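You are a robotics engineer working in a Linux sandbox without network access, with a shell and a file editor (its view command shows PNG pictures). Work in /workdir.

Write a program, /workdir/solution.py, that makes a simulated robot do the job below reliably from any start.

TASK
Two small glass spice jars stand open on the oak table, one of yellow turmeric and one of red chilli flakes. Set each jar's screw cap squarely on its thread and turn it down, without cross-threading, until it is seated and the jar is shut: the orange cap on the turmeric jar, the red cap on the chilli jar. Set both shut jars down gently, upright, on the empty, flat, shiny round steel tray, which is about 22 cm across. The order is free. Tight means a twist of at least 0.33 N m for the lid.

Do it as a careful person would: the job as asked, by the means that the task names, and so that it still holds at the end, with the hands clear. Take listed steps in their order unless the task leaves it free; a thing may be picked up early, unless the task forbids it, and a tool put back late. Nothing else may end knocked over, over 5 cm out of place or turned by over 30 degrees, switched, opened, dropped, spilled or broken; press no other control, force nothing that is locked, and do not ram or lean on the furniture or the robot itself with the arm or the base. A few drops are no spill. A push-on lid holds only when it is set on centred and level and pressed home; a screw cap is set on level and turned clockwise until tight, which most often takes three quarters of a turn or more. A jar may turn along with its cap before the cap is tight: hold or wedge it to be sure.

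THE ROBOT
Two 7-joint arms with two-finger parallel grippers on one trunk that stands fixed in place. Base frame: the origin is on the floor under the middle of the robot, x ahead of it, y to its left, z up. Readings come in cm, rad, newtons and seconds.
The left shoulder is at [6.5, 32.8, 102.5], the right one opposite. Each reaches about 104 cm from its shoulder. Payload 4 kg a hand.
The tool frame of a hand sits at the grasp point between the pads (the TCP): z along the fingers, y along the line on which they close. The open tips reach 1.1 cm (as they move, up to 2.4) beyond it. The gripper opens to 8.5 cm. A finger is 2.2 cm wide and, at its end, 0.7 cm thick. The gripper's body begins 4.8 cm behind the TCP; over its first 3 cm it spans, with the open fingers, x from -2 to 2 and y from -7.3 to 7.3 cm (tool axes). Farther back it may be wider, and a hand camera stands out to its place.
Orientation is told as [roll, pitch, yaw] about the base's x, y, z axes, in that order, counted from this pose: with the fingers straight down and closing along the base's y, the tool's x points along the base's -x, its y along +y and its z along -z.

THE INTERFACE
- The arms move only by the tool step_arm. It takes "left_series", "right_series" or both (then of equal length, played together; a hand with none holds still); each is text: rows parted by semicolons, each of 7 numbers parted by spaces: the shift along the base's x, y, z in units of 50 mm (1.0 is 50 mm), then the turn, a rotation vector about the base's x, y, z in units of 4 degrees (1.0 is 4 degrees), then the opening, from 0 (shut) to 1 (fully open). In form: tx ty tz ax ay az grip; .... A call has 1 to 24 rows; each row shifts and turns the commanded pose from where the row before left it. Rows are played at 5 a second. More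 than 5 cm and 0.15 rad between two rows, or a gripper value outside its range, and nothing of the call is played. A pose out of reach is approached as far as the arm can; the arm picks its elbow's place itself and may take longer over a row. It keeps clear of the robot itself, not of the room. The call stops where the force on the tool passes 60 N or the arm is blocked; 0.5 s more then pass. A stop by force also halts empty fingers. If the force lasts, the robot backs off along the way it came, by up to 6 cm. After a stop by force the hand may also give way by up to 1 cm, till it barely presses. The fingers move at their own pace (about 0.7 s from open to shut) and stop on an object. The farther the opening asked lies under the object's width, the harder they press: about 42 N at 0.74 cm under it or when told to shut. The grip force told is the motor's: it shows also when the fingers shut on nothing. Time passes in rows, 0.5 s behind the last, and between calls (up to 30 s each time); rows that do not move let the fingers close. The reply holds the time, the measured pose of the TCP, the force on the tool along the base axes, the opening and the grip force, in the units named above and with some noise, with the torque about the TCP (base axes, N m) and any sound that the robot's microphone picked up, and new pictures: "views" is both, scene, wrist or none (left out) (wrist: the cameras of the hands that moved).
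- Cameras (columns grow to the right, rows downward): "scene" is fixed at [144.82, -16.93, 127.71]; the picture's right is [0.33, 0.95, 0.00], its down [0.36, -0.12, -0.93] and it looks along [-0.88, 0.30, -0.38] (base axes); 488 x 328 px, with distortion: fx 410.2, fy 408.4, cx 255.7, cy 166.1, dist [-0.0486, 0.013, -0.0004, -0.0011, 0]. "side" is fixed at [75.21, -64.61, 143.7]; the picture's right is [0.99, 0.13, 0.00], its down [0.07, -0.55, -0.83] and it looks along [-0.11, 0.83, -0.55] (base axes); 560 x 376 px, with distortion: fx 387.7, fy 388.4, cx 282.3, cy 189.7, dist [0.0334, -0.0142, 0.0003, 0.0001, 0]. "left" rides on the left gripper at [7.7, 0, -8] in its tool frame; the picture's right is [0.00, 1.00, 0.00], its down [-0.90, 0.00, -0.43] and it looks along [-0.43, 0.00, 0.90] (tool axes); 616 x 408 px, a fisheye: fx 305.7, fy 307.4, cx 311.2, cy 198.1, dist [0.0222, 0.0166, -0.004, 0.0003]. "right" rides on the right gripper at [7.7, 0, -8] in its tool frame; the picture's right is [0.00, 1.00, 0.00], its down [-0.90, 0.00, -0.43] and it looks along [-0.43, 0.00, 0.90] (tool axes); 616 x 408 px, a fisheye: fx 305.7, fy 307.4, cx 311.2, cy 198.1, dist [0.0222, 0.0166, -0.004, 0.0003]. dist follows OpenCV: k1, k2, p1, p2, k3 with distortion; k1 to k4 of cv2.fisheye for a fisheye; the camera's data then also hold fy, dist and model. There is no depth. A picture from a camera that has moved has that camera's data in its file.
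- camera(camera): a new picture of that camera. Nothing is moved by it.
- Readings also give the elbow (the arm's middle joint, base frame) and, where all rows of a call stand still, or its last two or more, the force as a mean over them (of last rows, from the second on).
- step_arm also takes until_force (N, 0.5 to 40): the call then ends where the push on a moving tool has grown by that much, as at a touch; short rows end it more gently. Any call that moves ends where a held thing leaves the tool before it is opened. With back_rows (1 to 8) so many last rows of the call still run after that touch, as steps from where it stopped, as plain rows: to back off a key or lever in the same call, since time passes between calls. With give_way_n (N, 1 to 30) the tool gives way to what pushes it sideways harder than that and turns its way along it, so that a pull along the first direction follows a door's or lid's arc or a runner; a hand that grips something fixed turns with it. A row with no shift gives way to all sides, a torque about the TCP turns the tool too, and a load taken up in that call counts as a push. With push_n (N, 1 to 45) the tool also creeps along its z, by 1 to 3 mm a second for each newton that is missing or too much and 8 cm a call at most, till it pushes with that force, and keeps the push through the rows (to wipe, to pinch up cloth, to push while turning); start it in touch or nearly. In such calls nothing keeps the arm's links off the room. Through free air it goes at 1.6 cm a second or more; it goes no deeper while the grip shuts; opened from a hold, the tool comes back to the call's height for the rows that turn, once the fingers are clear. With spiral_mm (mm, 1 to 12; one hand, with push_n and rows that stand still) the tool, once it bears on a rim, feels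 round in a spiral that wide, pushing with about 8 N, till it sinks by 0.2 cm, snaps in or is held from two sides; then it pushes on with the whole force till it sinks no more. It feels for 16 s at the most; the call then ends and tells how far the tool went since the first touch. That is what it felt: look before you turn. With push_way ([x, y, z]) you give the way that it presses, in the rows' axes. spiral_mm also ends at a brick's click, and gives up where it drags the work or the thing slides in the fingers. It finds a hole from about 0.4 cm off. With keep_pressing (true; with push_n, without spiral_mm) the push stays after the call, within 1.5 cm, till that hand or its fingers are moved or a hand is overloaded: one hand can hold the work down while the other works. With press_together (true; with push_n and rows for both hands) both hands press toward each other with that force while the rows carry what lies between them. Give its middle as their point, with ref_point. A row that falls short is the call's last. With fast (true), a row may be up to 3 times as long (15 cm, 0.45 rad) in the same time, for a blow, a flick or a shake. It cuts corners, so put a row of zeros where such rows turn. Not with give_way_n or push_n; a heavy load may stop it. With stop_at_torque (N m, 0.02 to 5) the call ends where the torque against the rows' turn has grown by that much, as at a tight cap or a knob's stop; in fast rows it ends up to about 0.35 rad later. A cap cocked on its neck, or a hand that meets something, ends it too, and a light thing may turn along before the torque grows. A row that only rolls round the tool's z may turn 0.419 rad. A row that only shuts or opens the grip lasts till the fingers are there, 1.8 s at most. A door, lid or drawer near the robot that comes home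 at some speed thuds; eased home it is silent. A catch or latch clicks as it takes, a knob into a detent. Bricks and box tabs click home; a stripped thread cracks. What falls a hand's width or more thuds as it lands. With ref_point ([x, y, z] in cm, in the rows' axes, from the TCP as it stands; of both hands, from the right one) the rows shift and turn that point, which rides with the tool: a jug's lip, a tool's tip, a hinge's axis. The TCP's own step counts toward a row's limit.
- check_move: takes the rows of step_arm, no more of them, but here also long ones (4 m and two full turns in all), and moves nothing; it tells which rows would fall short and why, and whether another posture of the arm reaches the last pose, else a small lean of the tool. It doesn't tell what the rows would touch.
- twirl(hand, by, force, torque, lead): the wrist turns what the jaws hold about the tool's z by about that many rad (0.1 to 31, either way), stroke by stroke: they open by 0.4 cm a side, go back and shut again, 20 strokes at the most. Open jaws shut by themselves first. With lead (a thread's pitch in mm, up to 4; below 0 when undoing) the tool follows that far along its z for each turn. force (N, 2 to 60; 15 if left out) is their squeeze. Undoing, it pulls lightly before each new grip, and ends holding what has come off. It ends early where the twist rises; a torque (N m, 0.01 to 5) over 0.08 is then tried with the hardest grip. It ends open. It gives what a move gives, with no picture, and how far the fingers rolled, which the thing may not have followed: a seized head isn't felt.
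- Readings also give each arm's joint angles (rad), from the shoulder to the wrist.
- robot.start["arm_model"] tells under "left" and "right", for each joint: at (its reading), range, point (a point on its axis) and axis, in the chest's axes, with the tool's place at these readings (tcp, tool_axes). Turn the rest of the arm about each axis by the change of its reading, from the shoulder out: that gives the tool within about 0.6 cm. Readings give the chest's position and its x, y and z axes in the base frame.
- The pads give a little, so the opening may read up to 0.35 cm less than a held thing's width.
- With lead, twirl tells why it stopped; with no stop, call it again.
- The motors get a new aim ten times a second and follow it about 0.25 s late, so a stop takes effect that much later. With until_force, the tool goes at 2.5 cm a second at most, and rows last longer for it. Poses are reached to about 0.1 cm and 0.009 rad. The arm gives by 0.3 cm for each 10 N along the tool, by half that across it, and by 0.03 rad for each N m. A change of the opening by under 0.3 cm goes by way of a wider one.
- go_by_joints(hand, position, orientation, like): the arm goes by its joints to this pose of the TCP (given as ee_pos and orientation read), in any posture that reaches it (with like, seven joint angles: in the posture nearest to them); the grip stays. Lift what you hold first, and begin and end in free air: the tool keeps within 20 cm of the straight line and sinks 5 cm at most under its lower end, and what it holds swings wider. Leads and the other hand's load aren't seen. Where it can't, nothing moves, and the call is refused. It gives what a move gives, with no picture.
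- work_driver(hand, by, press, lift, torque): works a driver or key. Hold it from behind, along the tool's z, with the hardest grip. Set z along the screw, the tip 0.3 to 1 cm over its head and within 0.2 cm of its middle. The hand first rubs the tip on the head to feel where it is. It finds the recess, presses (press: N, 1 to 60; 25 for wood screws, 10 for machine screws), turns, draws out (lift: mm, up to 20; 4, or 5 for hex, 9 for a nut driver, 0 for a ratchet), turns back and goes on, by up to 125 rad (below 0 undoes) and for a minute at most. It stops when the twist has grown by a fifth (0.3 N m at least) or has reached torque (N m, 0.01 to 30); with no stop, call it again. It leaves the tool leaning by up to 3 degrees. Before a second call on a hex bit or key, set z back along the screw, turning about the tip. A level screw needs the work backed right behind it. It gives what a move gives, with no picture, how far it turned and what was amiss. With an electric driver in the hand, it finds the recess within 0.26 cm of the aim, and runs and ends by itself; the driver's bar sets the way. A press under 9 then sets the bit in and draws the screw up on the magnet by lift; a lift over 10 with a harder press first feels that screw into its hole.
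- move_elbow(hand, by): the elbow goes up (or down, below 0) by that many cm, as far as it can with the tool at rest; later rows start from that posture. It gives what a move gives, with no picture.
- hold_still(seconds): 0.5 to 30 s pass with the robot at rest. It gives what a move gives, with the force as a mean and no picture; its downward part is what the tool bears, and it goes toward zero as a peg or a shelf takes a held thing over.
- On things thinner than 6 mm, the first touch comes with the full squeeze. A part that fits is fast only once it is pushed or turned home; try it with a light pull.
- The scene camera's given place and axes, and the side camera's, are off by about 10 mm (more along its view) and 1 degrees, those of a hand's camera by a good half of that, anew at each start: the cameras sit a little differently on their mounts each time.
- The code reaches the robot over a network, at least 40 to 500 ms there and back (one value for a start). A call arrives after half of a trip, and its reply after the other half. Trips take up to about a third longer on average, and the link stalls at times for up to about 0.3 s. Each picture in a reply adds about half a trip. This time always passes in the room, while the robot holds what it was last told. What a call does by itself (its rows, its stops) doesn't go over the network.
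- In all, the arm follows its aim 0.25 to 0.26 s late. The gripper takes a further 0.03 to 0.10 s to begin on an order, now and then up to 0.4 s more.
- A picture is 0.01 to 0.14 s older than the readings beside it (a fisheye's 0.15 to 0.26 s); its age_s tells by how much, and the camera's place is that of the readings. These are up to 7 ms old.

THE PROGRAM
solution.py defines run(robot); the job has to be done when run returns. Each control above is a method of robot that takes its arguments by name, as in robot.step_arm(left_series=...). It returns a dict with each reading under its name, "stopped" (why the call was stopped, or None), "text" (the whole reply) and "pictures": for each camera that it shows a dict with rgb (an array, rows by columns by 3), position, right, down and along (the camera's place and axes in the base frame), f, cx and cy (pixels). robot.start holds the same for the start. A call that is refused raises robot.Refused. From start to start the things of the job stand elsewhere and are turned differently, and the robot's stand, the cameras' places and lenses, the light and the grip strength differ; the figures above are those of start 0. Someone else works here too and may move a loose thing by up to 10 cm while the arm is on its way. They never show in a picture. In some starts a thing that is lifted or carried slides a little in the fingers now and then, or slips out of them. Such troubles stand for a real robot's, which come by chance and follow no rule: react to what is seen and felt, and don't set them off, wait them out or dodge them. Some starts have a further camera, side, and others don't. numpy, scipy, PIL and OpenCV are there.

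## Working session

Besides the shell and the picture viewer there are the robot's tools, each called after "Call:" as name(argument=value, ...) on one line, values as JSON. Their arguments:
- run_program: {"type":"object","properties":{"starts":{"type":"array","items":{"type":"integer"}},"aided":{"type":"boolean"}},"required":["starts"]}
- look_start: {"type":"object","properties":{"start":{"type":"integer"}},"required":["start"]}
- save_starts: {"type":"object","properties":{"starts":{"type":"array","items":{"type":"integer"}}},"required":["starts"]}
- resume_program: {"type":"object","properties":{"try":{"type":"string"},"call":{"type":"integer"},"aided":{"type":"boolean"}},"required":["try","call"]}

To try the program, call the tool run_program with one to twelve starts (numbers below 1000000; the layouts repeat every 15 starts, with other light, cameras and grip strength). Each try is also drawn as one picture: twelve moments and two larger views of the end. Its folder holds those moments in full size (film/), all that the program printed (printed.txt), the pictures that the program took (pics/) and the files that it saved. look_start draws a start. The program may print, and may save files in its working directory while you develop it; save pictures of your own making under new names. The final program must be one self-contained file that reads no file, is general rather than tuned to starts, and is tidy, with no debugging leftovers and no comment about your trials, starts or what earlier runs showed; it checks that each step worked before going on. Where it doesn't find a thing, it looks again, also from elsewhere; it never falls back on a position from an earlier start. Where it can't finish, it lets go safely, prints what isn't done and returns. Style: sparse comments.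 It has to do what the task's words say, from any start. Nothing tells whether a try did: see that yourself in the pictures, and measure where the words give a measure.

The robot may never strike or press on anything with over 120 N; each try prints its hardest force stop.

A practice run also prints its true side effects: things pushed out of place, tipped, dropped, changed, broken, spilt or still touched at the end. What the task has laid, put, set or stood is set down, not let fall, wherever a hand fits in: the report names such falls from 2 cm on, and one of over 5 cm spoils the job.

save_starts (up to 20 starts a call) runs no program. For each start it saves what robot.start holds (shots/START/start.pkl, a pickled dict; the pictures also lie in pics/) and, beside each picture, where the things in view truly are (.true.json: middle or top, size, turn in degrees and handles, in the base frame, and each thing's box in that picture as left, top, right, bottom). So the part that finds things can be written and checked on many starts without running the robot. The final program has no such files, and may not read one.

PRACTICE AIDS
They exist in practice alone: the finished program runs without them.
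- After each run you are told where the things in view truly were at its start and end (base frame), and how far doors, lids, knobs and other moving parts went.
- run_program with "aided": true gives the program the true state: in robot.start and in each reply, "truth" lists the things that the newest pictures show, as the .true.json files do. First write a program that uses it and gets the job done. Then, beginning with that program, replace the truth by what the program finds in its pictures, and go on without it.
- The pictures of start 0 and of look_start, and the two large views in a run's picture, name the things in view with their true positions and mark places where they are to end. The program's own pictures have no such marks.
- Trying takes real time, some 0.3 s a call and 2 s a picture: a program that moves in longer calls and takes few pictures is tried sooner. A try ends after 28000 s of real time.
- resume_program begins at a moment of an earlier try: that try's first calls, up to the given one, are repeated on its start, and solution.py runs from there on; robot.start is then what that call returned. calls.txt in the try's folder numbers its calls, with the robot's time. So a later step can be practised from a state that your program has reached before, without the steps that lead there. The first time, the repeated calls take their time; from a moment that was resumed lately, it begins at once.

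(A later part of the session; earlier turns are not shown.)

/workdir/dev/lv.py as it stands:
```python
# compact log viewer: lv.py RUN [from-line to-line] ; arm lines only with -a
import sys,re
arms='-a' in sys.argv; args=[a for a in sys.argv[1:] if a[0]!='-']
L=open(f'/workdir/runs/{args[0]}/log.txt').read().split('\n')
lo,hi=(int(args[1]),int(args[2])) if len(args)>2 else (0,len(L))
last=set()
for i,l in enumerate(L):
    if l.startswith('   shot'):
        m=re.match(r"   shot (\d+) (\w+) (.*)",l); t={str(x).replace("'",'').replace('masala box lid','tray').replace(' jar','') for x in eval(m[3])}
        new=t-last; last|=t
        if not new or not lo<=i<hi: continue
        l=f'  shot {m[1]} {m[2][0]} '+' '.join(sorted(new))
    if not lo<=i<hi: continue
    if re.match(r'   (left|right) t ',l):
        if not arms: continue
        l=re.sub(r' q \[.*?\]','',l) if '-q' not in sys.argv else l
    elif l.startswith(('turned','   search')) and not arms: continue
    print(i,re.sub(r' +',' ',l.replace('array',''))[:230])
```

Call:
run_program(starts=[55,57,58,59,60,61,62,64,65,66,67,69], aided=true)

```text
start 55: the program ran to its end; ended at 391 s after 228 calls; force stops 0; side effects: none; picture: runs/022_start55/film.png
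truly, at the start (base frame, cm): turmeric jar middle [93.2, 2.2, 90.0], turned -101.0 degrees; chilli jar middle [86.8, -18.0, 90.0], turned -77.0 degrees; masala box lid middle [67.1, -16.7, 85.6], turned -78.0 degrees; lid middle [68.0, 20.0, 85.9], turned -90.0 degrees; lid middle [68.0, 6.0, 85.9], turned -90.0 degrees
truly, at the end (base frame, cm): turmeric jar middle [70.2, -21.8, 90.2], turned -117.0 degrees; chilli jar middle [62.2, -17.0, 90.2], turned -117.0 degrees; masala box lid middle [67.1, -16.7, 85.6], turned -78.0 degrees; lid middle [70.2, -21.8, 94.7], turned 32.0 degrees; lid middle [62.2, -17.0, 94.7], turned 65.0 degrees
turmeric jar turned 262 twist 0.46
chilli jar turned 262 twist 0.48

start 57: the program ran to its end; ended at 520 s after 302 calls; force stops 0; side effects: none; picture: runs/022_start57/film.png
truly, at the start (base frame, cm): turmeric jar middle [72.9, -7.9, 90.0], turned 100.0 degrees; chilli jar middle [85.8, 12.6, 90.0], turned 72.0 degrees; masala box lid middle [68.5, -32.5, 85.6], turned 15.0 degrees; lid middle [68.0, 15.0, 85.9], turned -90.0 degrees; lid middle [68.0, 1.0, 85.9], turned -90.0 degrees
truly, at the end (base frame, cm): turmeric jar middle [71.4, -37.5, 90.2], turned 68.0 degrees; chilli jar middle [65.8, -32.7, 90.2], turned 44.0 degrees; masala box lid middle [68.5, -32.5, 85.6], turned 15.0 degrees; lid middle [65.8, -32.7, 94.7], turned 36.0 degrees; lid middle [71.4, -37.5, 94.7], turned 63.0 degrees
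turmeric jar turned 264 twist 0.48
Trying again: the turmeric jar has slid in the fingers
Trying again: the turmeric jar is not where it was
chilli jar turned 264 twist 0.49
Trying again: the chilli jar has slid in the fingers

start 58: the program ran to its end; ended at 498 s after 279 calls; force stops 0; side effects: none; picture: runs/022_start58/film.png
truly, at the start (base frame, cm): turmeric jar middle [87.0, 27.4, 90.0], turned 138.0 degrees; chilli jar middle [87.7, 7.6, 90.0], turned -60.0 degrees; masala box lid middle [77.4, -10.4, 85.6], turned -97.0 degrees; lid middle [73.0, 6.0, 85.9], turned -90.0 degrees
truly, at the end (base frame, cm): turmeric jar middle [73.1, -13.2, 90.2], turned 104.0 degrees; chilli jar middle [80.2, -15.1, 90.2], turned -66.0 degrees; masala box lid middle [77.4, -10.4, 85.6], turned -97.0 degrees; lid middle [73.1, -13.2, 94.7], turned 79.0 degrees; lid middle [80.2, -15.1, 94.7], turned 66.0 degrees
chilli jar turned 261 twist 0.47
turmeric jar turned 264 twist 0.48
Trying again: the turmeric jar touched something on its way

start 59: the program ran to its end; ended at 705 s after 307 calls; force stops 0; side effects: none; picture: runs/022_start59/film.png
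truly, at the start (base frame, cm): turmeric jar middle [86.7, 14.2, 90.0], turned 170.0 degrees; chilli jar middle [80.0, 22.9, 90.0], turned 27.0 degrees; masala box lid middle [69.9, -32.2, 85.6], turned -4.0 degrees; lid middle [68.0, 15.0, 85.9], turned -90.0 degrees; lid middle [68.0, 1.0, 85.9], turned -90.0 degrees
truly, at the end (base frame, cm): turmeric jar middle [73.1, -37.3, 90.2], turned 132.0 degrees; chilli jar middle [67.1, -32.4, 90.2], turned -13.0 degrees; masala box lid middle [69.9, -32.2, 85.6], turned -4.0 degrees; lid middle [67.1, -32.4, 94.7], turned 35.0 degrees; lid middle [73.1, -37.3, 94.7], turned 37.0 degrees
Trying again: the turmeric jar has slid in the fingers
Trying again: the left hand did not get to its place (stopped in row 1 (left hand): the held thing left the tool; the commanded pose is now the measured one)
turmeric jar turned 266 twist 0.51
chilli jar turned 302 twist 0.46

start 60: the program ran to its end; ended at 460 s after 248 calls; force stops 0; side effects: none; picture: runs/022_start60/film.png
truly, at the start (base frame, cm): turmeric jar middle [69.3, 40.6, 90.0], turned 144.0 degrees; chilli jar middle [89.9, 18.3, 90.0], turned 117.0 degrees; masala box lid middle [79.1, -9.8, 85.6], turned 91.0 degrees; lid middle [68.0, 6.0, 85.9], turned -90.0 degrees; lid middle [68.0, 20.0, 85.9], turned -90.0 degrees
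truly, at the end (base frame, cm): turmeric jar middle [82.5, -14.7, 90.2], turned 112.0 degrees; chilli jar middle [76.8, -5.4, 90.2], turned 106.0 degrees; masala box lid middle [79.1, -9.8, 85.6], turned 91.0 degrees; lid middle [82.5, -14.7, 94.7], turned 36.0 degrees
Trying again: the turmeric jar touched something on its way
turmeric jar turned 262 twist 0.46
chilli jar turned 261 twist 0.54

start 61: the program ran to its end; ended at 456 s after 256 calls; force stops 0; side effects: none; picture: runs/022_start61/film.png
truly, at the start (base frame, cm): turmeric jar middle [72.6, 30.6, 90.0], turned -121.0 degrees; chilli jar middle [94.2, 1.0, 90.0], turned 27.0 degrees; masala box lid middle [71.9, -17.6, 85.6], turned -117.0 degrees; lid middle [68.0, 15.0, 85.9], turned -90.0 degrees; lid middle [68.0, 1.0, 85.9], turned -90.0 degrees
truly, at the end (base frame, cm): turmeric jar middle [75.1, -22.5, 90.2], turned -156.0 degrees; chilli jar middle [69.2, -17.8, 90.2], turned -12.0 degrees; masala box lid middle [71.9, -17.6, 85.6], turned -117.0 degrees; lid middle [75.1, -22.5, 94.7], turned 49.0 degrees; lid middle [69.2, -17.8, 94.7], turned 53.0 degrees
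turmeric jar turned 264 twist 0.46
chilli jar turned 261 twist 0.45
Trying again: the chilli jar touched something on its way

start 62: the program ran to its end; ended at 411 s after 240 calls; force stops 0; side effects: none; picture: runs/022_start62/film.png
truly, at the start (base frame, cm): turmeric jar middle [78.9, 47.2, 90.0], turned 127.0 degrees; chilli jar middle [87.5, 1.2, 90.0], turned 13.0 degrees; masala box lid middle [66.5, -11.0, 85.6], turned 90.0 degrees; lid middle [68.0, 11.0, 85.9], turned -90.0 degrees
truly, at the end (base frame, cm): turmeric jar middle [61.2, -10.9, 90.2], turned 82.0 degrees; chilli jar middle [69.5, -15.6, 90.2], turned 6.0 degrees; masala box lid middle [66.5, -11.0, 85.6], turned 90.0 degrees; lid middle [69.5, -15.6, 94.7], turned 61.0 degrees; lid middle [61.2, -10.9, 94.7], turned -6.0 degrees
chilli jar turned 262 twist 0.46
turmeric jar turned 264 twist 0.45

start 64: the program ran to its end; ended at 387 s after 232 calls; force stops 0; side effects: none; picture: runs/022_start64/film.png
truly, at the start (base frame, cm): turmeric jar middle [59.6, 34.0, 90.0], turned 11.0 degrees; chilli jar middle [76.8, 12.9, 90.0], turned -168.0 degrees; masala box lid middle [65.1, -19.0, 85.6], turned -164.0 degrees; lid middle [63.0, 6.0, 85.9], turned -90.0 degrees; lid middle [63.0, 20.0, 85.9], turned -90.0 degrees
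truly, at the end (base frame, cm): turmeric jar middle [62.4, -14.8, 90.2], turned -26.0 degrees; chilli jar middle [68.1, -24.0, 90.2], turned 168.0 degrees; masala box lid middle [65.1, -19.0, 85.6], turned -164.0 degrees; lid middle [68.1, -24.0, 94.7], turned 1.0 degrees; lid middle [62.4, -14.8, 94.7], turned 7.0 degrees; wooden tikki presser middle [88.0, -33.5, 90.8], turned -90.0 degrees
chilli jar turned 262 twist 0.47
turmeric jar turned 268 twist 0.48

start 65: the program ran to its end; ended at 393 s after 240 calls; force stops 0; side effects: none; picture: runs/022_start65/film.png
truly, at the start (base frame, cm): turmeric jar middle [75.7, 42.3, 90.0], turned 2.0 degrees; chilli jar middle [74.0, 11.2, 90.0], turned -102.0 degrees; masala box lid middle [69.8, -7.5, 85.6], turned 111.0 degrees; lid middle [68.0, 25.0, 85.9], turned -90.0 degrees; lid middle [68.0, 11.0, 85.9], turned -90.0 degrees
truly, at the end (base frame, cm): turmeric jar middle [67.5, -2.7, 90.2], turned -35.0 degrees; chilli jar middle [73.2, -12.4, 90.2], turned -118.0 degrees; masala box lid middle [69.8, -7.5, 85.6], turned 111.0 degrees; lid middle [73.2, -12.4, 94.7], turned 77.0 degrees
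chilli jar turned 263 twist 0.52
turmeric jar turned 265 twist 0.49

start 66: the program ran to its end; ended at 477 s after 281 calls; force stops 0; side effects: none; picture: runs/022_start66/film.png
truly, at the start (base frame, cm): turmeric jar middle [58.8, 31.6, 90.0], turned 1.0 degrees; chilli jar middle [74.5, 15.2, 90.0], turned 14.0 degrees; masala box lid middle [63.7, -12.8, 85.6], turned -54.0 degrees; lid middle [63.0, 25.0, 85.9], turned -90.0 degrees; lid middle [63.0, 11.0, 85.9], turned -90.0 degrees
truly, at the end (base frame, cm): turmeric jar middle [67.0, -17.7, 90.2], turned -30.0 degrees; chilli jar middle [61.7, -8.2, 90.2], turned -21.0 degrees; masala box lid middle [63.7, -12.8, 85.6], turned -54.0 degrees; lid middle [67.0, -17.7, 94.7], turned 29.0 degrees; lid middle [61.7, -8.2, 94.7], turned 71.0 degrees
Trying again: the turmeric jar touched something on its way
turmeric jar turned 266 twist 0.52
Trying again: the chilli jar has slid in the fingers
chilli jar turned 264 twist 0.53

start 67: the program ran to its end; ended at 422 s after 239 calls; force stops 0; side effects: none; picture: runs/022_start67/film.png
truly, at the start (base frame, cm): turmeric jar middle [62.0, 23.9, 90.0], turned 30.0 degrees; chilli jar middle [77.9, 23.4, 90.0], turned -58.0 degrees; masala box lid middle [66.3, -31.3, 85.6], turned 77.0 degrees; lid middle [68.0, 15.0, 85.9], turned -90.0 degrees; lid middle [68.0, 1.0, 85.9], turned -90.0 degrees
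truly, at the end (base frame, cm): turmeric jar middle [69.4, -36.1, 90.2], turned -18.0 degrees; chilli jar middle [64.2, -30.1, 90.2], turned -104.0 degrees; masala box lid middle [66.3, -31.3, 85.6], turned 77.0 degrees; lid middle [64.2, -30.1, 94.7], turned 30.0 degrees; lid middle [69.4, -36.1, 94.7], turned 51.0 degrees
turmeric jar turned 264 twist 0.47
chilli jar turned 261 twist 0.49

start 69: the program ran to its end; ended at 441 s after 241 calls; force stops 0; side effects: none; picture: runs/022_start69/film.png
truly, at the start (base frame, cm): turmeric jar middle [79.7, 40.3, 90.0], turned 40.0 degrees; chilli jar middle [80.6, 13.6, 90.0], turned 171.0 degrees; masala box lid middle [68.9, -24.3, 85.6], turned -166.0 degrees; lid middle [68.0, 25.0, 85.9], turned -90.0 degrees; lid middle [68.0, 11.0, 85.9], turned -90.0 degrees
truly, at the end (base frame, cm): turmeric jar middle [66.4, -24.6, 90.2], turned -19.0 degrees; chilli jar middle [72.0, -29.1, 90.2], turned 139.0 degrees; masala box lid middle [68.9, -24.3, 85.6], turned -166.0 degrees; lid middle [66.4, -24.6, 94.7], turned -28.0 degrees; lid middle [72.0, -29.1, 94.7], turned -13.0 degrees
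chilli jar turned 264 twist 0.50
turmeric jar turned 265 twist 0.47
```

```bash
cd /workdir && wc -l src/*.py solution.py && python3 dev/lv.py 022_start59 | head -150
```

```text
    61 src/00_head.py
    19 src/05_dev.py
   207 src/10_view.py
   241 src/20_find.py
   153 src/30_arm.py
   287 src/40_plan.py
   472 src/50_job.py
  1439 solution.py
  2879 total
2 == survey cpu 0
5  shot 0 l (chilli, [80.0, 22.9, 90.0], 27.0, 0) (lid, [68.0, 1.0, 85.9], -90.0, 0) (lid, [68.0, 15.0, 85.9], -90.0, 0) (tray, [69.9, -32.2, 85.6], -4.0, 0) (turmeric, [86.7, 14.2, 90.0], 170.0, 0)
23 calibrated 85.04142892892698 {'left': ([ 0.18, 0.13, -0.85, 0. , -0. , -0. ]), 'right': ([ 0.56, 0.13, 0.32, -0. , -0. , -0.01])}
30 found tray [ 70.05 -32.22 85.04]
33 found turmeric jar [86.76 14.44 85.04]
38 found chilli jar [80.02 23.04 85.04]
41 found orange cap [68.11 15.16 85.04]
46 found red cap [68.09 1.11 85.04]
47 == take_cap red cap cpu 10
50 relocate red cap [68.06 1.13 85.04] change [-0.02 0.03 0. ] fit 0.91
53 == bring_cap_near red cap cpu 10
57 touched at 0.33
61 plans [('turmeric jar', (50, 'right', ([86.38, 14.12, 90.04, 40.73, 70. ]), ([65.66, 33.63, 90.04, 48.41, 70. ]), ([65.66, 33.63, 90.04, 48.41, 70. ]))), ('chilli jar', (68, 'right', ([79.63, 22.74, 90.04, 37.41, 70. ]), ([69.63, 
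62 == take_jar turmeric jar cpu 13
66  shot 9 r (lid, [66.1, 3.9, 85.9], -90.0, 0)
67 relocate turmeric jar [86.52 13.88 85.04] change [-0.24 -0.56 0. ] fit 0.57
70 relocate turmeric jar [86.67 13.9 85.04] change [0.15 0.02 0. ] fit 0.50
73 == carry turmeric jar cpu 13
74  shot 11 l (turmeric, [86.8, 14.1, 90.0], 170.0, 0)
78  shot 13 r (turmeric, [66.1, 33.7, 92.5], -177.0, 2)
79 has_slid 1.2 fit 0.74
80 SETBACK the turmeric jar has slid in the fingers
82 touched at 0.35
87 plans [('turmeric jar', (30, 'right', ([65.77, 33.5 , 90.04, 48.3 , 70. ]), ([65.77, 33.5 , 90.04, 48.3 , 70. ]), ([65.77, 33.5 , 90.04, 48.3 , 70. ]))), ('chilli jar', (68, 'right', ([79.63, 22.74, 90.04, 37.41, 70. ]), ([63.64, 
88 == take_jar turmeric jar cpu 17
92  shot 14 r (turmeric, [66.2, 34.0, 90.0], -177.0, 0)
93 relocate turmeric jar [66.05 33.58 85.04] change [-0.06 -0.29 0. ] fit 0.54
96 relocate turmeric jar [66.12 33.64 85.04] change [0.07 0.06 0. ] fit 0.46
99 == find_mouth turmeric jar cpu 17
101  shot 16 l (turmeric, [66.1, 34.0, 90.0], -176.0, 0)
102 mouth [66.19 34.17 85.04] change [0.07 0.53 0. ] fit 0.50
103 == take_cap orange cap cpu 17
106 relocate orange cap [68.11 15.1 85.04] change [ 0. -0.06 0. ] fit 0.91
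109 == put_cap_on orange cap cpu 17
112 SETBACK the left hand did not get to its place (stopped in row 1 (left hand): the held thing left the tool; the commanded pose is now the measured one)
120 == survey cpu 17
122  shot 18 l (lid, [67.6, 15.1, 85.9], -93.0, 0)
147 found tray [ 70.03 -32.2 85.04]
151 found turmeric jar [66.09 33.71 85.04]
158 found chilli jar [80.01 23.04 85.04]
162 found orange cap [67.73 15.24 85.04]
168 found red cap [66.17 3.99 85.04]
169 plans [('turmeric jar', (36, 'right', ([65.76, 33.33, 90.04, 48.24, 70. ]), ([65.59, 31.7 , 90.04, 37.56, 70. ]), ([65.59, 31.7 , 90.04, 37.56, 70. ]))), ('chilli jar', (36, 'right', ([79.61, 22.73, 90.04, 37.41, 70. ]), ([65.57, 
170 == take_jar turmeric jar cpu 25
176 relocate turmeric jar [66.02 33.61 85.04] change [-0.07 -0.1 0. ] fit 0.56
179 relocate turmeric jar [66.03 33.67 85.04] change [0.01 0.06 0. ] fit 0.47
182 == carry turmeric jar cpu 25
183  shot 28 l (turmeric, [66.2, 33.9, 90.0], -177.0, 0)
187  shot 30 r (turmeric, [66.3, 32.2, 92.7], 172.0, 0)
188 has_slid -0.0 fit 0.89
192 touched at 0.06
195 == find_mouth turmeric jar cpu 25
197  shot 33 l (turmeric, [66.4, 32.2, 90.0], 172.0, 0)
198 mouth [66.46 32.43 85.04] change [0.41 0.43 0. ] fit 0.50
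199 == take_cap orange cap cpu 25
202 relocate orange cap [67.73 15.21 85.04] change [-0. -0.03 0. ] fit 0.91
205 == put_cap_on orange cap cpu 26
209  shot 35 l (lid, [66.4, 32.6, 97.6], -19.0, 1)
211 see_cap [66.43 32.61 96.68] height 11.64 in hand [-0.09 -2.2 ] fit 0.75
214 cap height 1.03
216 cap height after spiral -0.15
217  shot 37 l (lid, [66.3, 32.3, 94.8], -19.0, 0) (turmeric, [66.3, 32.3, 90.0], 172.0, 0)
219 see_cap [66.47 32.42 93.88] height 8.84 in hand [-0.02 -2.11] fit 0.60
223 == tighten turmeric jar cpu 26
310  shot 39 l (lid, [66.3, 32.3, 94.5], 78.0, 0)
312 see_cap [66.42 32.28 93.63] height 8.59 in hand [-0. -2.18] fit 0.70
313 == serve turmeric jar cpu 26
318 relocate tray [ 70.05 -32.51 85.04] change [ 0.02 -0.31 0. ] fit 0.55
323  shot 43 r (lid, [78.9, -21.9, 97.2], 37.0, 0) (turmeric, [78.9, -21.9, 92.8], 132.0, 0)
324 has_slid 0.3 fit 0.84
326  shot 44 r (lid, [78.0, -24.9, 96.8], 37.0, 0) (turmeric, [78.0, -24.9, 92.3], 132.0, 0)
327 has_slid 0.4 fit 0.79
329  shot 45 r (lid, [76.3, -28.5, 97.1], 37.0, 0) (turmeric, [76.4, -28.5, 92.6], 132.0, 0)
330 has_slid 0.5 fit 0.76
332  shot 46 r (lid, [73.1, -37.3, 96.8], 37.0, 0) (turmeric, [73.1, -37.2, 92.3], 132.0, 0)
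333 has_slid 0.3 fit 0.76
336 relocate tray [ 70.24 -32.65 85.04] change [ 0.19 -0.14 0. ] fit 0.54
338 touched at 0.49
341  shot 49 r (lid, [73.1, -37.3, 94.7], 37.0, 0) (turmeric, [73.1, -37.3, 90.2], 132.0, 0)
343 relocate turmeric jar [ 73.13 -37.35 85.04] change [ 0.42 -0.08 0. ] fit 0.68
345 plans [('chilli jar', (35, 'right', ([79.61, 22.73, 90.04, 37.41, 70. ]), ([63.63, 21.66, 90.04, 43.79, 70. ]), ([63.63, 21.66, 90.04, 43.79, 70. ])))]
346 == take_jar chilli jar cpu 29
350 relocate chilli jar [79.87 22.65 85.04] change [-0.14 -0.39 0. ] fit 0.58
353 relocate chilli jar [79.89 22.66 85.04] change [0.02 0.02 0. ] fit 0.58
356 == carry chilli jar cpu 29
361  shot 55 r (chilli, [63.9, 21.7, 92.5], 33.0, 0)
362 has_slid -0.1 fit 0.92
366 touched at 0.16
369 == find_mouth chilli jar cpu 29
371  shot 58 l (chilli, [64.0, 21.9, 90.0], 33.0, 0)
372 mouth [64.08 22.06 85.04] change [0.05 0.14 0. ] fit 0.46
373 == take_cap red cap cpu 29
376 relocate red cap [66.17 4.01 85.04] change [0.01 0.02 0. ] fit 0.91
379 == put_cap_on red cap cpu 29
382  shot 60 l (lid, [64.1, 22.2, 97.5], -19.0, 0)
384 see_cap [64.1 22.24 96.57] height 11.53 in hand [ 0.14 -2.51] fit 0.67
387 cap height 1.00
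389 cap height after spiral -0.14
390  shot 62 l (chilli, [63.7, 22.0, 90.0], 31.0, 1) (lid, [63.5, 22.0, 94.8], -20.0, 1)
392 see_cap [63.6 22.07 93.93] height 8.89 in hand [ 0.23 -2.38] fit 0.59
393 == tighten chilli jar cpu 31
486  shot 64 l (chilli, [64.0, 21.9, 90.0], 30.0, 1) (lid, [63.9, 21.8, 94.5], 78.0, 1)
488 see_cap [63.95 21.9 93.66] height 8.62 in hand [-0.05 -1.65] fit 0.63
489 == serve chilli jar cpu 31
494 relocate tray [ 70.08 -32.51 85.04] change [-0.16 0.14 0. ] fit 0.54
498  shot 68 r (chilli, [66.2, -18.9, 92.9], -2.0, 1) (lid, [66.1, -18.9, 97.4], 46.0, 1)
499 has_slid -0.2 fit 0.71
501  shot 69 r (chilli, [66.5, -22.8, 92.5], -5.0, 1) (lid, [66.4, -22.8, 97.0], 43.0, 1)
502 has_slid -0.2 fit 0.72
504  shot 70 r (chilli, [66.8, -26.7, 92.6], -8.0, 1) (lid, [66.7, -26.7, 97.1], 40.0, 1)
505 has_slid -0.2 fit 0.79
507  shot 71 r (chilli, [67.0, -32.5, 92.6], -13.0, 1) (lid, [67.0, -32.5, 97.1], 35.0, 1)
508 has_slid -0.1 fit 0.78
511 relocate tray [ 70.07 -32.41 85.04] change [-0.01 0.1 0. ] fit 0.55
513 touched at 0.40
516  shot 74 r (chilli, [67.1, -32.4, 90.2], -13.0, 0) (lid, [67.1, -32.4, 94.7], 35.0, 0)
518 relocate chilli jar [ 67.13 -32.43 85.04] change [ 0.02 -0.06 0. ] fit 0.70
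521 == survey cpu 32
548 found tray [ 70.06 -32.2 85.04]
551 found turmeric jar [ 73.32 -37.37 85.04]
556 found chilli jar [ 67.19 -32.38 85.04]
557 
```

```bash
cd /workdir && cat src/00_head.py src/05_dev.py src/30_arm.py
```

```text
"""Screw the caps on two spice jars and stand the jars on the steel tray.

One hand holds a jar from the side while the other brings its cap from above.
Lengths are in cm and angles in degrees, unless a name says otherwise.
"""
import contextlib
import functools
import itertools
import operator

import cv2
import numpy as np
from scipy.optimize import least_squares, minimize
from scipy.spatial import cKDTree
from scipy.spatial.transform import Rotation

JAR_R, JAR_H = 2.15, 10.0
CAP_R, CAP_H = 1.95, 1.8
TRAY_R, TRAY_H = 10.9, 1.2
CAP_SET, CAP_SEATED = 8.9, 8.6  # height of a cap's lower edge on the jar, before and after turning

SIDE_TILT, JAR_GRIP, JAR_AHEAD = 70.0, 5.0, 0.5  # a jar's grip: lean, height, and lead of its axis
CAP_GRIP, CAP_OPENING = 2.5, 6.0
JAR_LIFT, CAP_LIFT, CAP_HOVER = 2.8, 1.8, 2.6
FULL_OPENING = 8.5
BINDING_NM, TIGHT_NM, AIM_NM = 0.2, 0.37, 0.48
LEAST_TURN, MOST_TURN = 150, 620
LOW, OVER, ANY_WAY = range(3)  # kinds of path, from the best to the last resort

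UP = np.array([0.0, 0.0, 1.0])
norm = np.linalg.norm
first = operator.itemgetter(0)


class Setback(Exception):
    """Things are not as planned: let go, look again and plan anew."""


class Slip(Setback):
    """What a hand carries has shifted in it; nothing else has changed."""


def turn(rotvec):
    return Rotation.from_rotvec(rotvec).as_matrix()


def ramp(x, low, high):
    return np.clip((x - low) / (high - low), 0, 1)


def toward(heading):
    h = np.radians(heading)
    return np.stack([np.cos(h), np.sin(h), np.zeros_like(h)], -1)


def bearing(vector):
    return np.degrees(np.arctan2(vector[..., 1], vector[..., 0]))


def apart(a, b):
    return norm((a - b)[..., :2], axis=-1)
import pickle, time  # DEV
np.set_printoptions(precision=2, suppress=True, linewidth=250)  # DEV
LOG, SHOTS, TAG, QUIET = [], [], [""], [False]  # DEV
def log(*a): LOG.append(" ".join(str(x) for x in a))  # DEV
def tag(*a): TAG[0] = " ".join(a); log("==", *a, "cpu %.0f" % time.process_time())  # DEV
def keep(arm, reply):  # DEV
    truth = [(t["name"], t["centre"], t["yaw"], t["tilt"]) for t in reply.get("truth", []) if "jar" in t["name"] or "lid" in t["name"]]  # DEV
    SHOTS.append(dict(tag=TAG[0], hand=arm.hand, pic=reply["pictures"][arm.hand], place=arm.place, axes=arm.axes, width=arm.width, mount=arm.mount, gain=arm.gain, truth=truth))  # DEV
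    log("   shot", len(SHOTS) - 1, arm.hand, truth)  # DEV
def dump():  # DEV
    open("log.txt", "w").write("\n".join(LOG) + "\n")  # DEV
    pickle.dump(SHOTS, open("shots.pkl", "wb"))  # DEV
@contextlib.contextmanager  # DEV
def dumping():  # DEV
    try: yield  # DEV
    finally: dump()  # DEV
def snap(job, arm, goal):  # DEV
    state = dict(things={t.name: t.foot for t in job.things()}, capped=[j.capped for j in job.jars], table=job.table.__dict__, arms=[(a.pose, a.width, a.load and a.load.name) for a in job.arms], elbows=[a.elbow for a in job.arms], hand=arm.hand, goal=goal)  # DEV
    pickle.dump(state, open("snap%d.pkl" % len(LOG), "wb"))  # DEV


# ---------------------------------------------------------------- the arms
# A pose is (x, y, z, heading, tilt): the fingers lean by `tilt` from straight down toward `heading`.

def pose(place, heading, tilt):
    return np.array([*place, heading, tilt], float)


def frame(poses):
    ahead, tilt = toward(poses[..., 3]), np.radians(poses[..., 4:])
    x = np.cos(tilt) * ahead + np.sin(tilt) * UP
    z = np.sin(tilt) * ahead - np.cos(tilt) * UP
    return np.stack([x, np.cross(z, x), z], -1)


def moved(poses, shift):
    out = np.array(poses, float)
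    out[..., :3] += shift
    return out


def backed(poses, by):
    return moved(poses, -by * frame(poses)[..., 2])


def between(start, goal, step, swing):
    count = max(1, int(np.ceil(max(norm((goal - start)[:3]) / step, norm((goal - start)[3:]) / swing))))
    return np.linspace(start, goal, count + 1)[1:]


def tip_reach(width):
    return float(np.interp(width, [0, 3.9, 6.0, FULL_OPENING], [2.4, 2.25, 1.95, 1.1]))


@functools.lru_cache(None)
def hand_points(width):
    """Points on the outside of the hand, its camera and the wrist, in the tool's axes."""
    w, tip = width / 2, tip_reach(width)
    boxes = [((-1.1, 1.1), (w, w + 1.35), (tip - 3.8, tip)),
             ((-1.9, 1.9), (w, w + 3.2), (tip - 6.2, tip - 3.7)),
             ((-2.0, 2.0), (0, 5.7 + 0.4 * w), (-8.0, -4.8)),
             ((-3.5, 3.5), (0, 3.5), (-14.0, -10.0)),
             ((-5.5, -3.0), (0, 1.7), (-12.0, -8.3)),
             ((6.5, 9.8), (0, 1.6), (-11.3, -8.1)),
             ((3.5, 8.1), (0, 4.6), (-16.5, -13.8)),
             ((-4.3, 4.3), (0, 4.3), (-35.0, -16.5))]
    points = []
    for box in boxes:
        pitch = 2.4 if box[2][0] < -20 else 1.5
        grid = np.array(list(itertools.product(*(np.linspace(a, b, int(np.ceil((b - a) / pitch)) + 1)
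                                                 for a, b in box))))
        low, high = np.array(box).T
        points.append(grid[((grid == high) | ((grid == low) & (low != 0))).any(1)])
    half = np.vstack(points)
    return np.vstack([half, half[half[:, 1] > 0] * [1, -1, 1]])


class Arm:
    LEVEL = np.diag([-1.0, 1.0, -1.0])  # the tool's axes at zero roll, pitch and yaw
    HAND, NEAREST, FARTHEST = 31.0, 26.5, 72.0  # from the TCP to the wrist; from the shoulder to the wrist

    def __init__(self, robot, hand):
        self.robot, self.hand, self.side = robot, hand, 1 if hand == "left" else -1
        start = robot.start
        chest = np.array(start["chest axes"])
        self.shoulder = start["chest position"] + np.array(start["arm_model"][hand]["point"][1]) @ chest
        self.mount, self.gain = np.zeros(6), np.ones(3)
        self.opening, self.posture = FULL_OPENING, None
        self.load = self.lifted_at = self.grip_view = None
        self.note(start)

    def note(self, reply):
        keys = "ee_pos", "elbow", "force", "wrist_torque", "orientation"
        self.place, self.elbow, self.force, self.torque, orientation = (
            np.array(reply[f"{self.hand}_{key}"], float) for key in keys)
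        self.reply, self.width = reply, reply[self.hand + "_width"]
        self.axes = Rotation.from_euler("xyz", orientation).as_matrix() @ self.LEVEL
        self.pose = pose(self.place, bearing(np.cross(UP, self.axes[:, 1])),
                         np.degrees(np.arctan2(self.axes[2, 0], -self.axes[2, 2])))
        log("  ", self.hand, "t", reply["time"], self.pose, "q", reply[self.hand + "_joint angles"], "F", self.force, "T", self.torque, "w", self.width, reply[self.hand + "_finger_force"], reply["stopped"] or "")  # DEV
        return reply["stopped"]

    def stretch(self, poses):
        return norm(poses[..., :3] - self.HAND * frame(poses)[..., 2] - self.shoulder, axis=-1)

    def skew(self, poses):
        """By how much the hand is turned out of the arm's plane."""
        return poses[..., 3] - bearing(poses[..., :3] - self.HAND * frame(poses)[..., 2] - self.shoulder)

    def reaches(self, poses, spare=0.0):
        stretch = self.stretch(poses)
        return ((stretch > self.NEAREST + spare) & (stretch < self.FARTHEST - spare)
                & (np.abs(self.skew(poses)) < np.where(poses[..., 4] > 50, 70, 150) - 5 * spare))

    def play(self, poses, **options):
        """Go through these poses, one a row; gives the reason why the arm stopped short, or None."""
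        places = np.vstack([self.place, poses[:, :3]])
        axes = np.concatenate([[self.axes], frame(poses)])
        turns = Rotation.from_matrix(axes[1:] @ axes[:-1].transpose(0, 2, 1)).as_rotvec(degrees=True)
        return self.send(np.diff(places, axis=0), turns, **options)

    def send(self, shifts, turns, **options):
        rows = [" ".join(f"{v:.5f}" for v in (*shift / 5, *swing / 4, self.opening / FULL_OPENING))
                for shift, swing in zip(shifts, turns)]
        for i in range(0, len(rows), 24):
            series = {self.hand + "_series": ";".join(rows[i:i + 24])}
            stopped = self.note(self.robot.step_arm(**series, **options))
            if stopped:
                return stopped
        return None

    def go(self, *path, speed=16.0):
        poses, last = [], self.pose
        for goal in path:
            poses += [*between(last, goal, speed / 5, min(7.0, speed / 2)), goal]
            last = goal
        stopped = self.play(np.array(poses))
        if not stopped and 0.6 < norm(self.place - last[:3]) < 5:
            stopped = self.play(np.array([*between(self.pose, last, 1.5, 5), last]))
        if stopped or norm(self.place - last[:3]) > 0.6:
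            raise Setback(f"the {self.hand} hand did not get to its place ({stopped})")

    def nudge(self, shift=np.zeros(3), swing=0.0, rows=1, **options):
        """A small move from the pose last asked for; `swing` turns about the vertical."""
        return self.send(np.tile(shift / rows, (rows, 1)), np.tile(swing / rows * UP, (rows, 1)), **options)

    def grip(self, opening):
        self.opening = opening
        self.nudge(rows=3)

    def touch_down(self, depth, force=3.0):
        """Sink by up to `depth`; tells whether the hand met something."""
        return bool(self.nudge(-depth * UP, rows=min(24, int(depth / 0.25) + 1), until_force=force))

    def home(self, posture):
        if posture == "down":
            return pose(self.shoulder + [49, 8 * self.side, 15.5], 0, 42)
        return pose(self.shoulder + [58, 8 * self.side, 9], 0, SIDE_TILT)

    def take_posture(self, posture):
        """Bend the wrist down, to work from above, or up, to work from the side."""
        goal = self.home(posture)
        like = [0, 0.1, 0, 1.6, 0, 0.7, 0] if posture == "down" else [0, 0.1, 0, 2.4, 0, -0.6, 0]
        orientation = Rotation.from_matrix(frame(goal) @ self.LEVEL).as_euler("xyz")
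        self.note(self.robot.go_by_joints(hand=self.hand, position=goal[:3].tolist(),
                                          orientation=orientation.tolist(), like=like))
        self.posture = posture

    def look(self):
        reply = self.robot.camera(camera=self.hand)
        keep(self, reply)  # DEV
        return View(self.hand, reply["pictures"][self.hand], self.place, self.axes, self.width, self.mount, self.gain)
```

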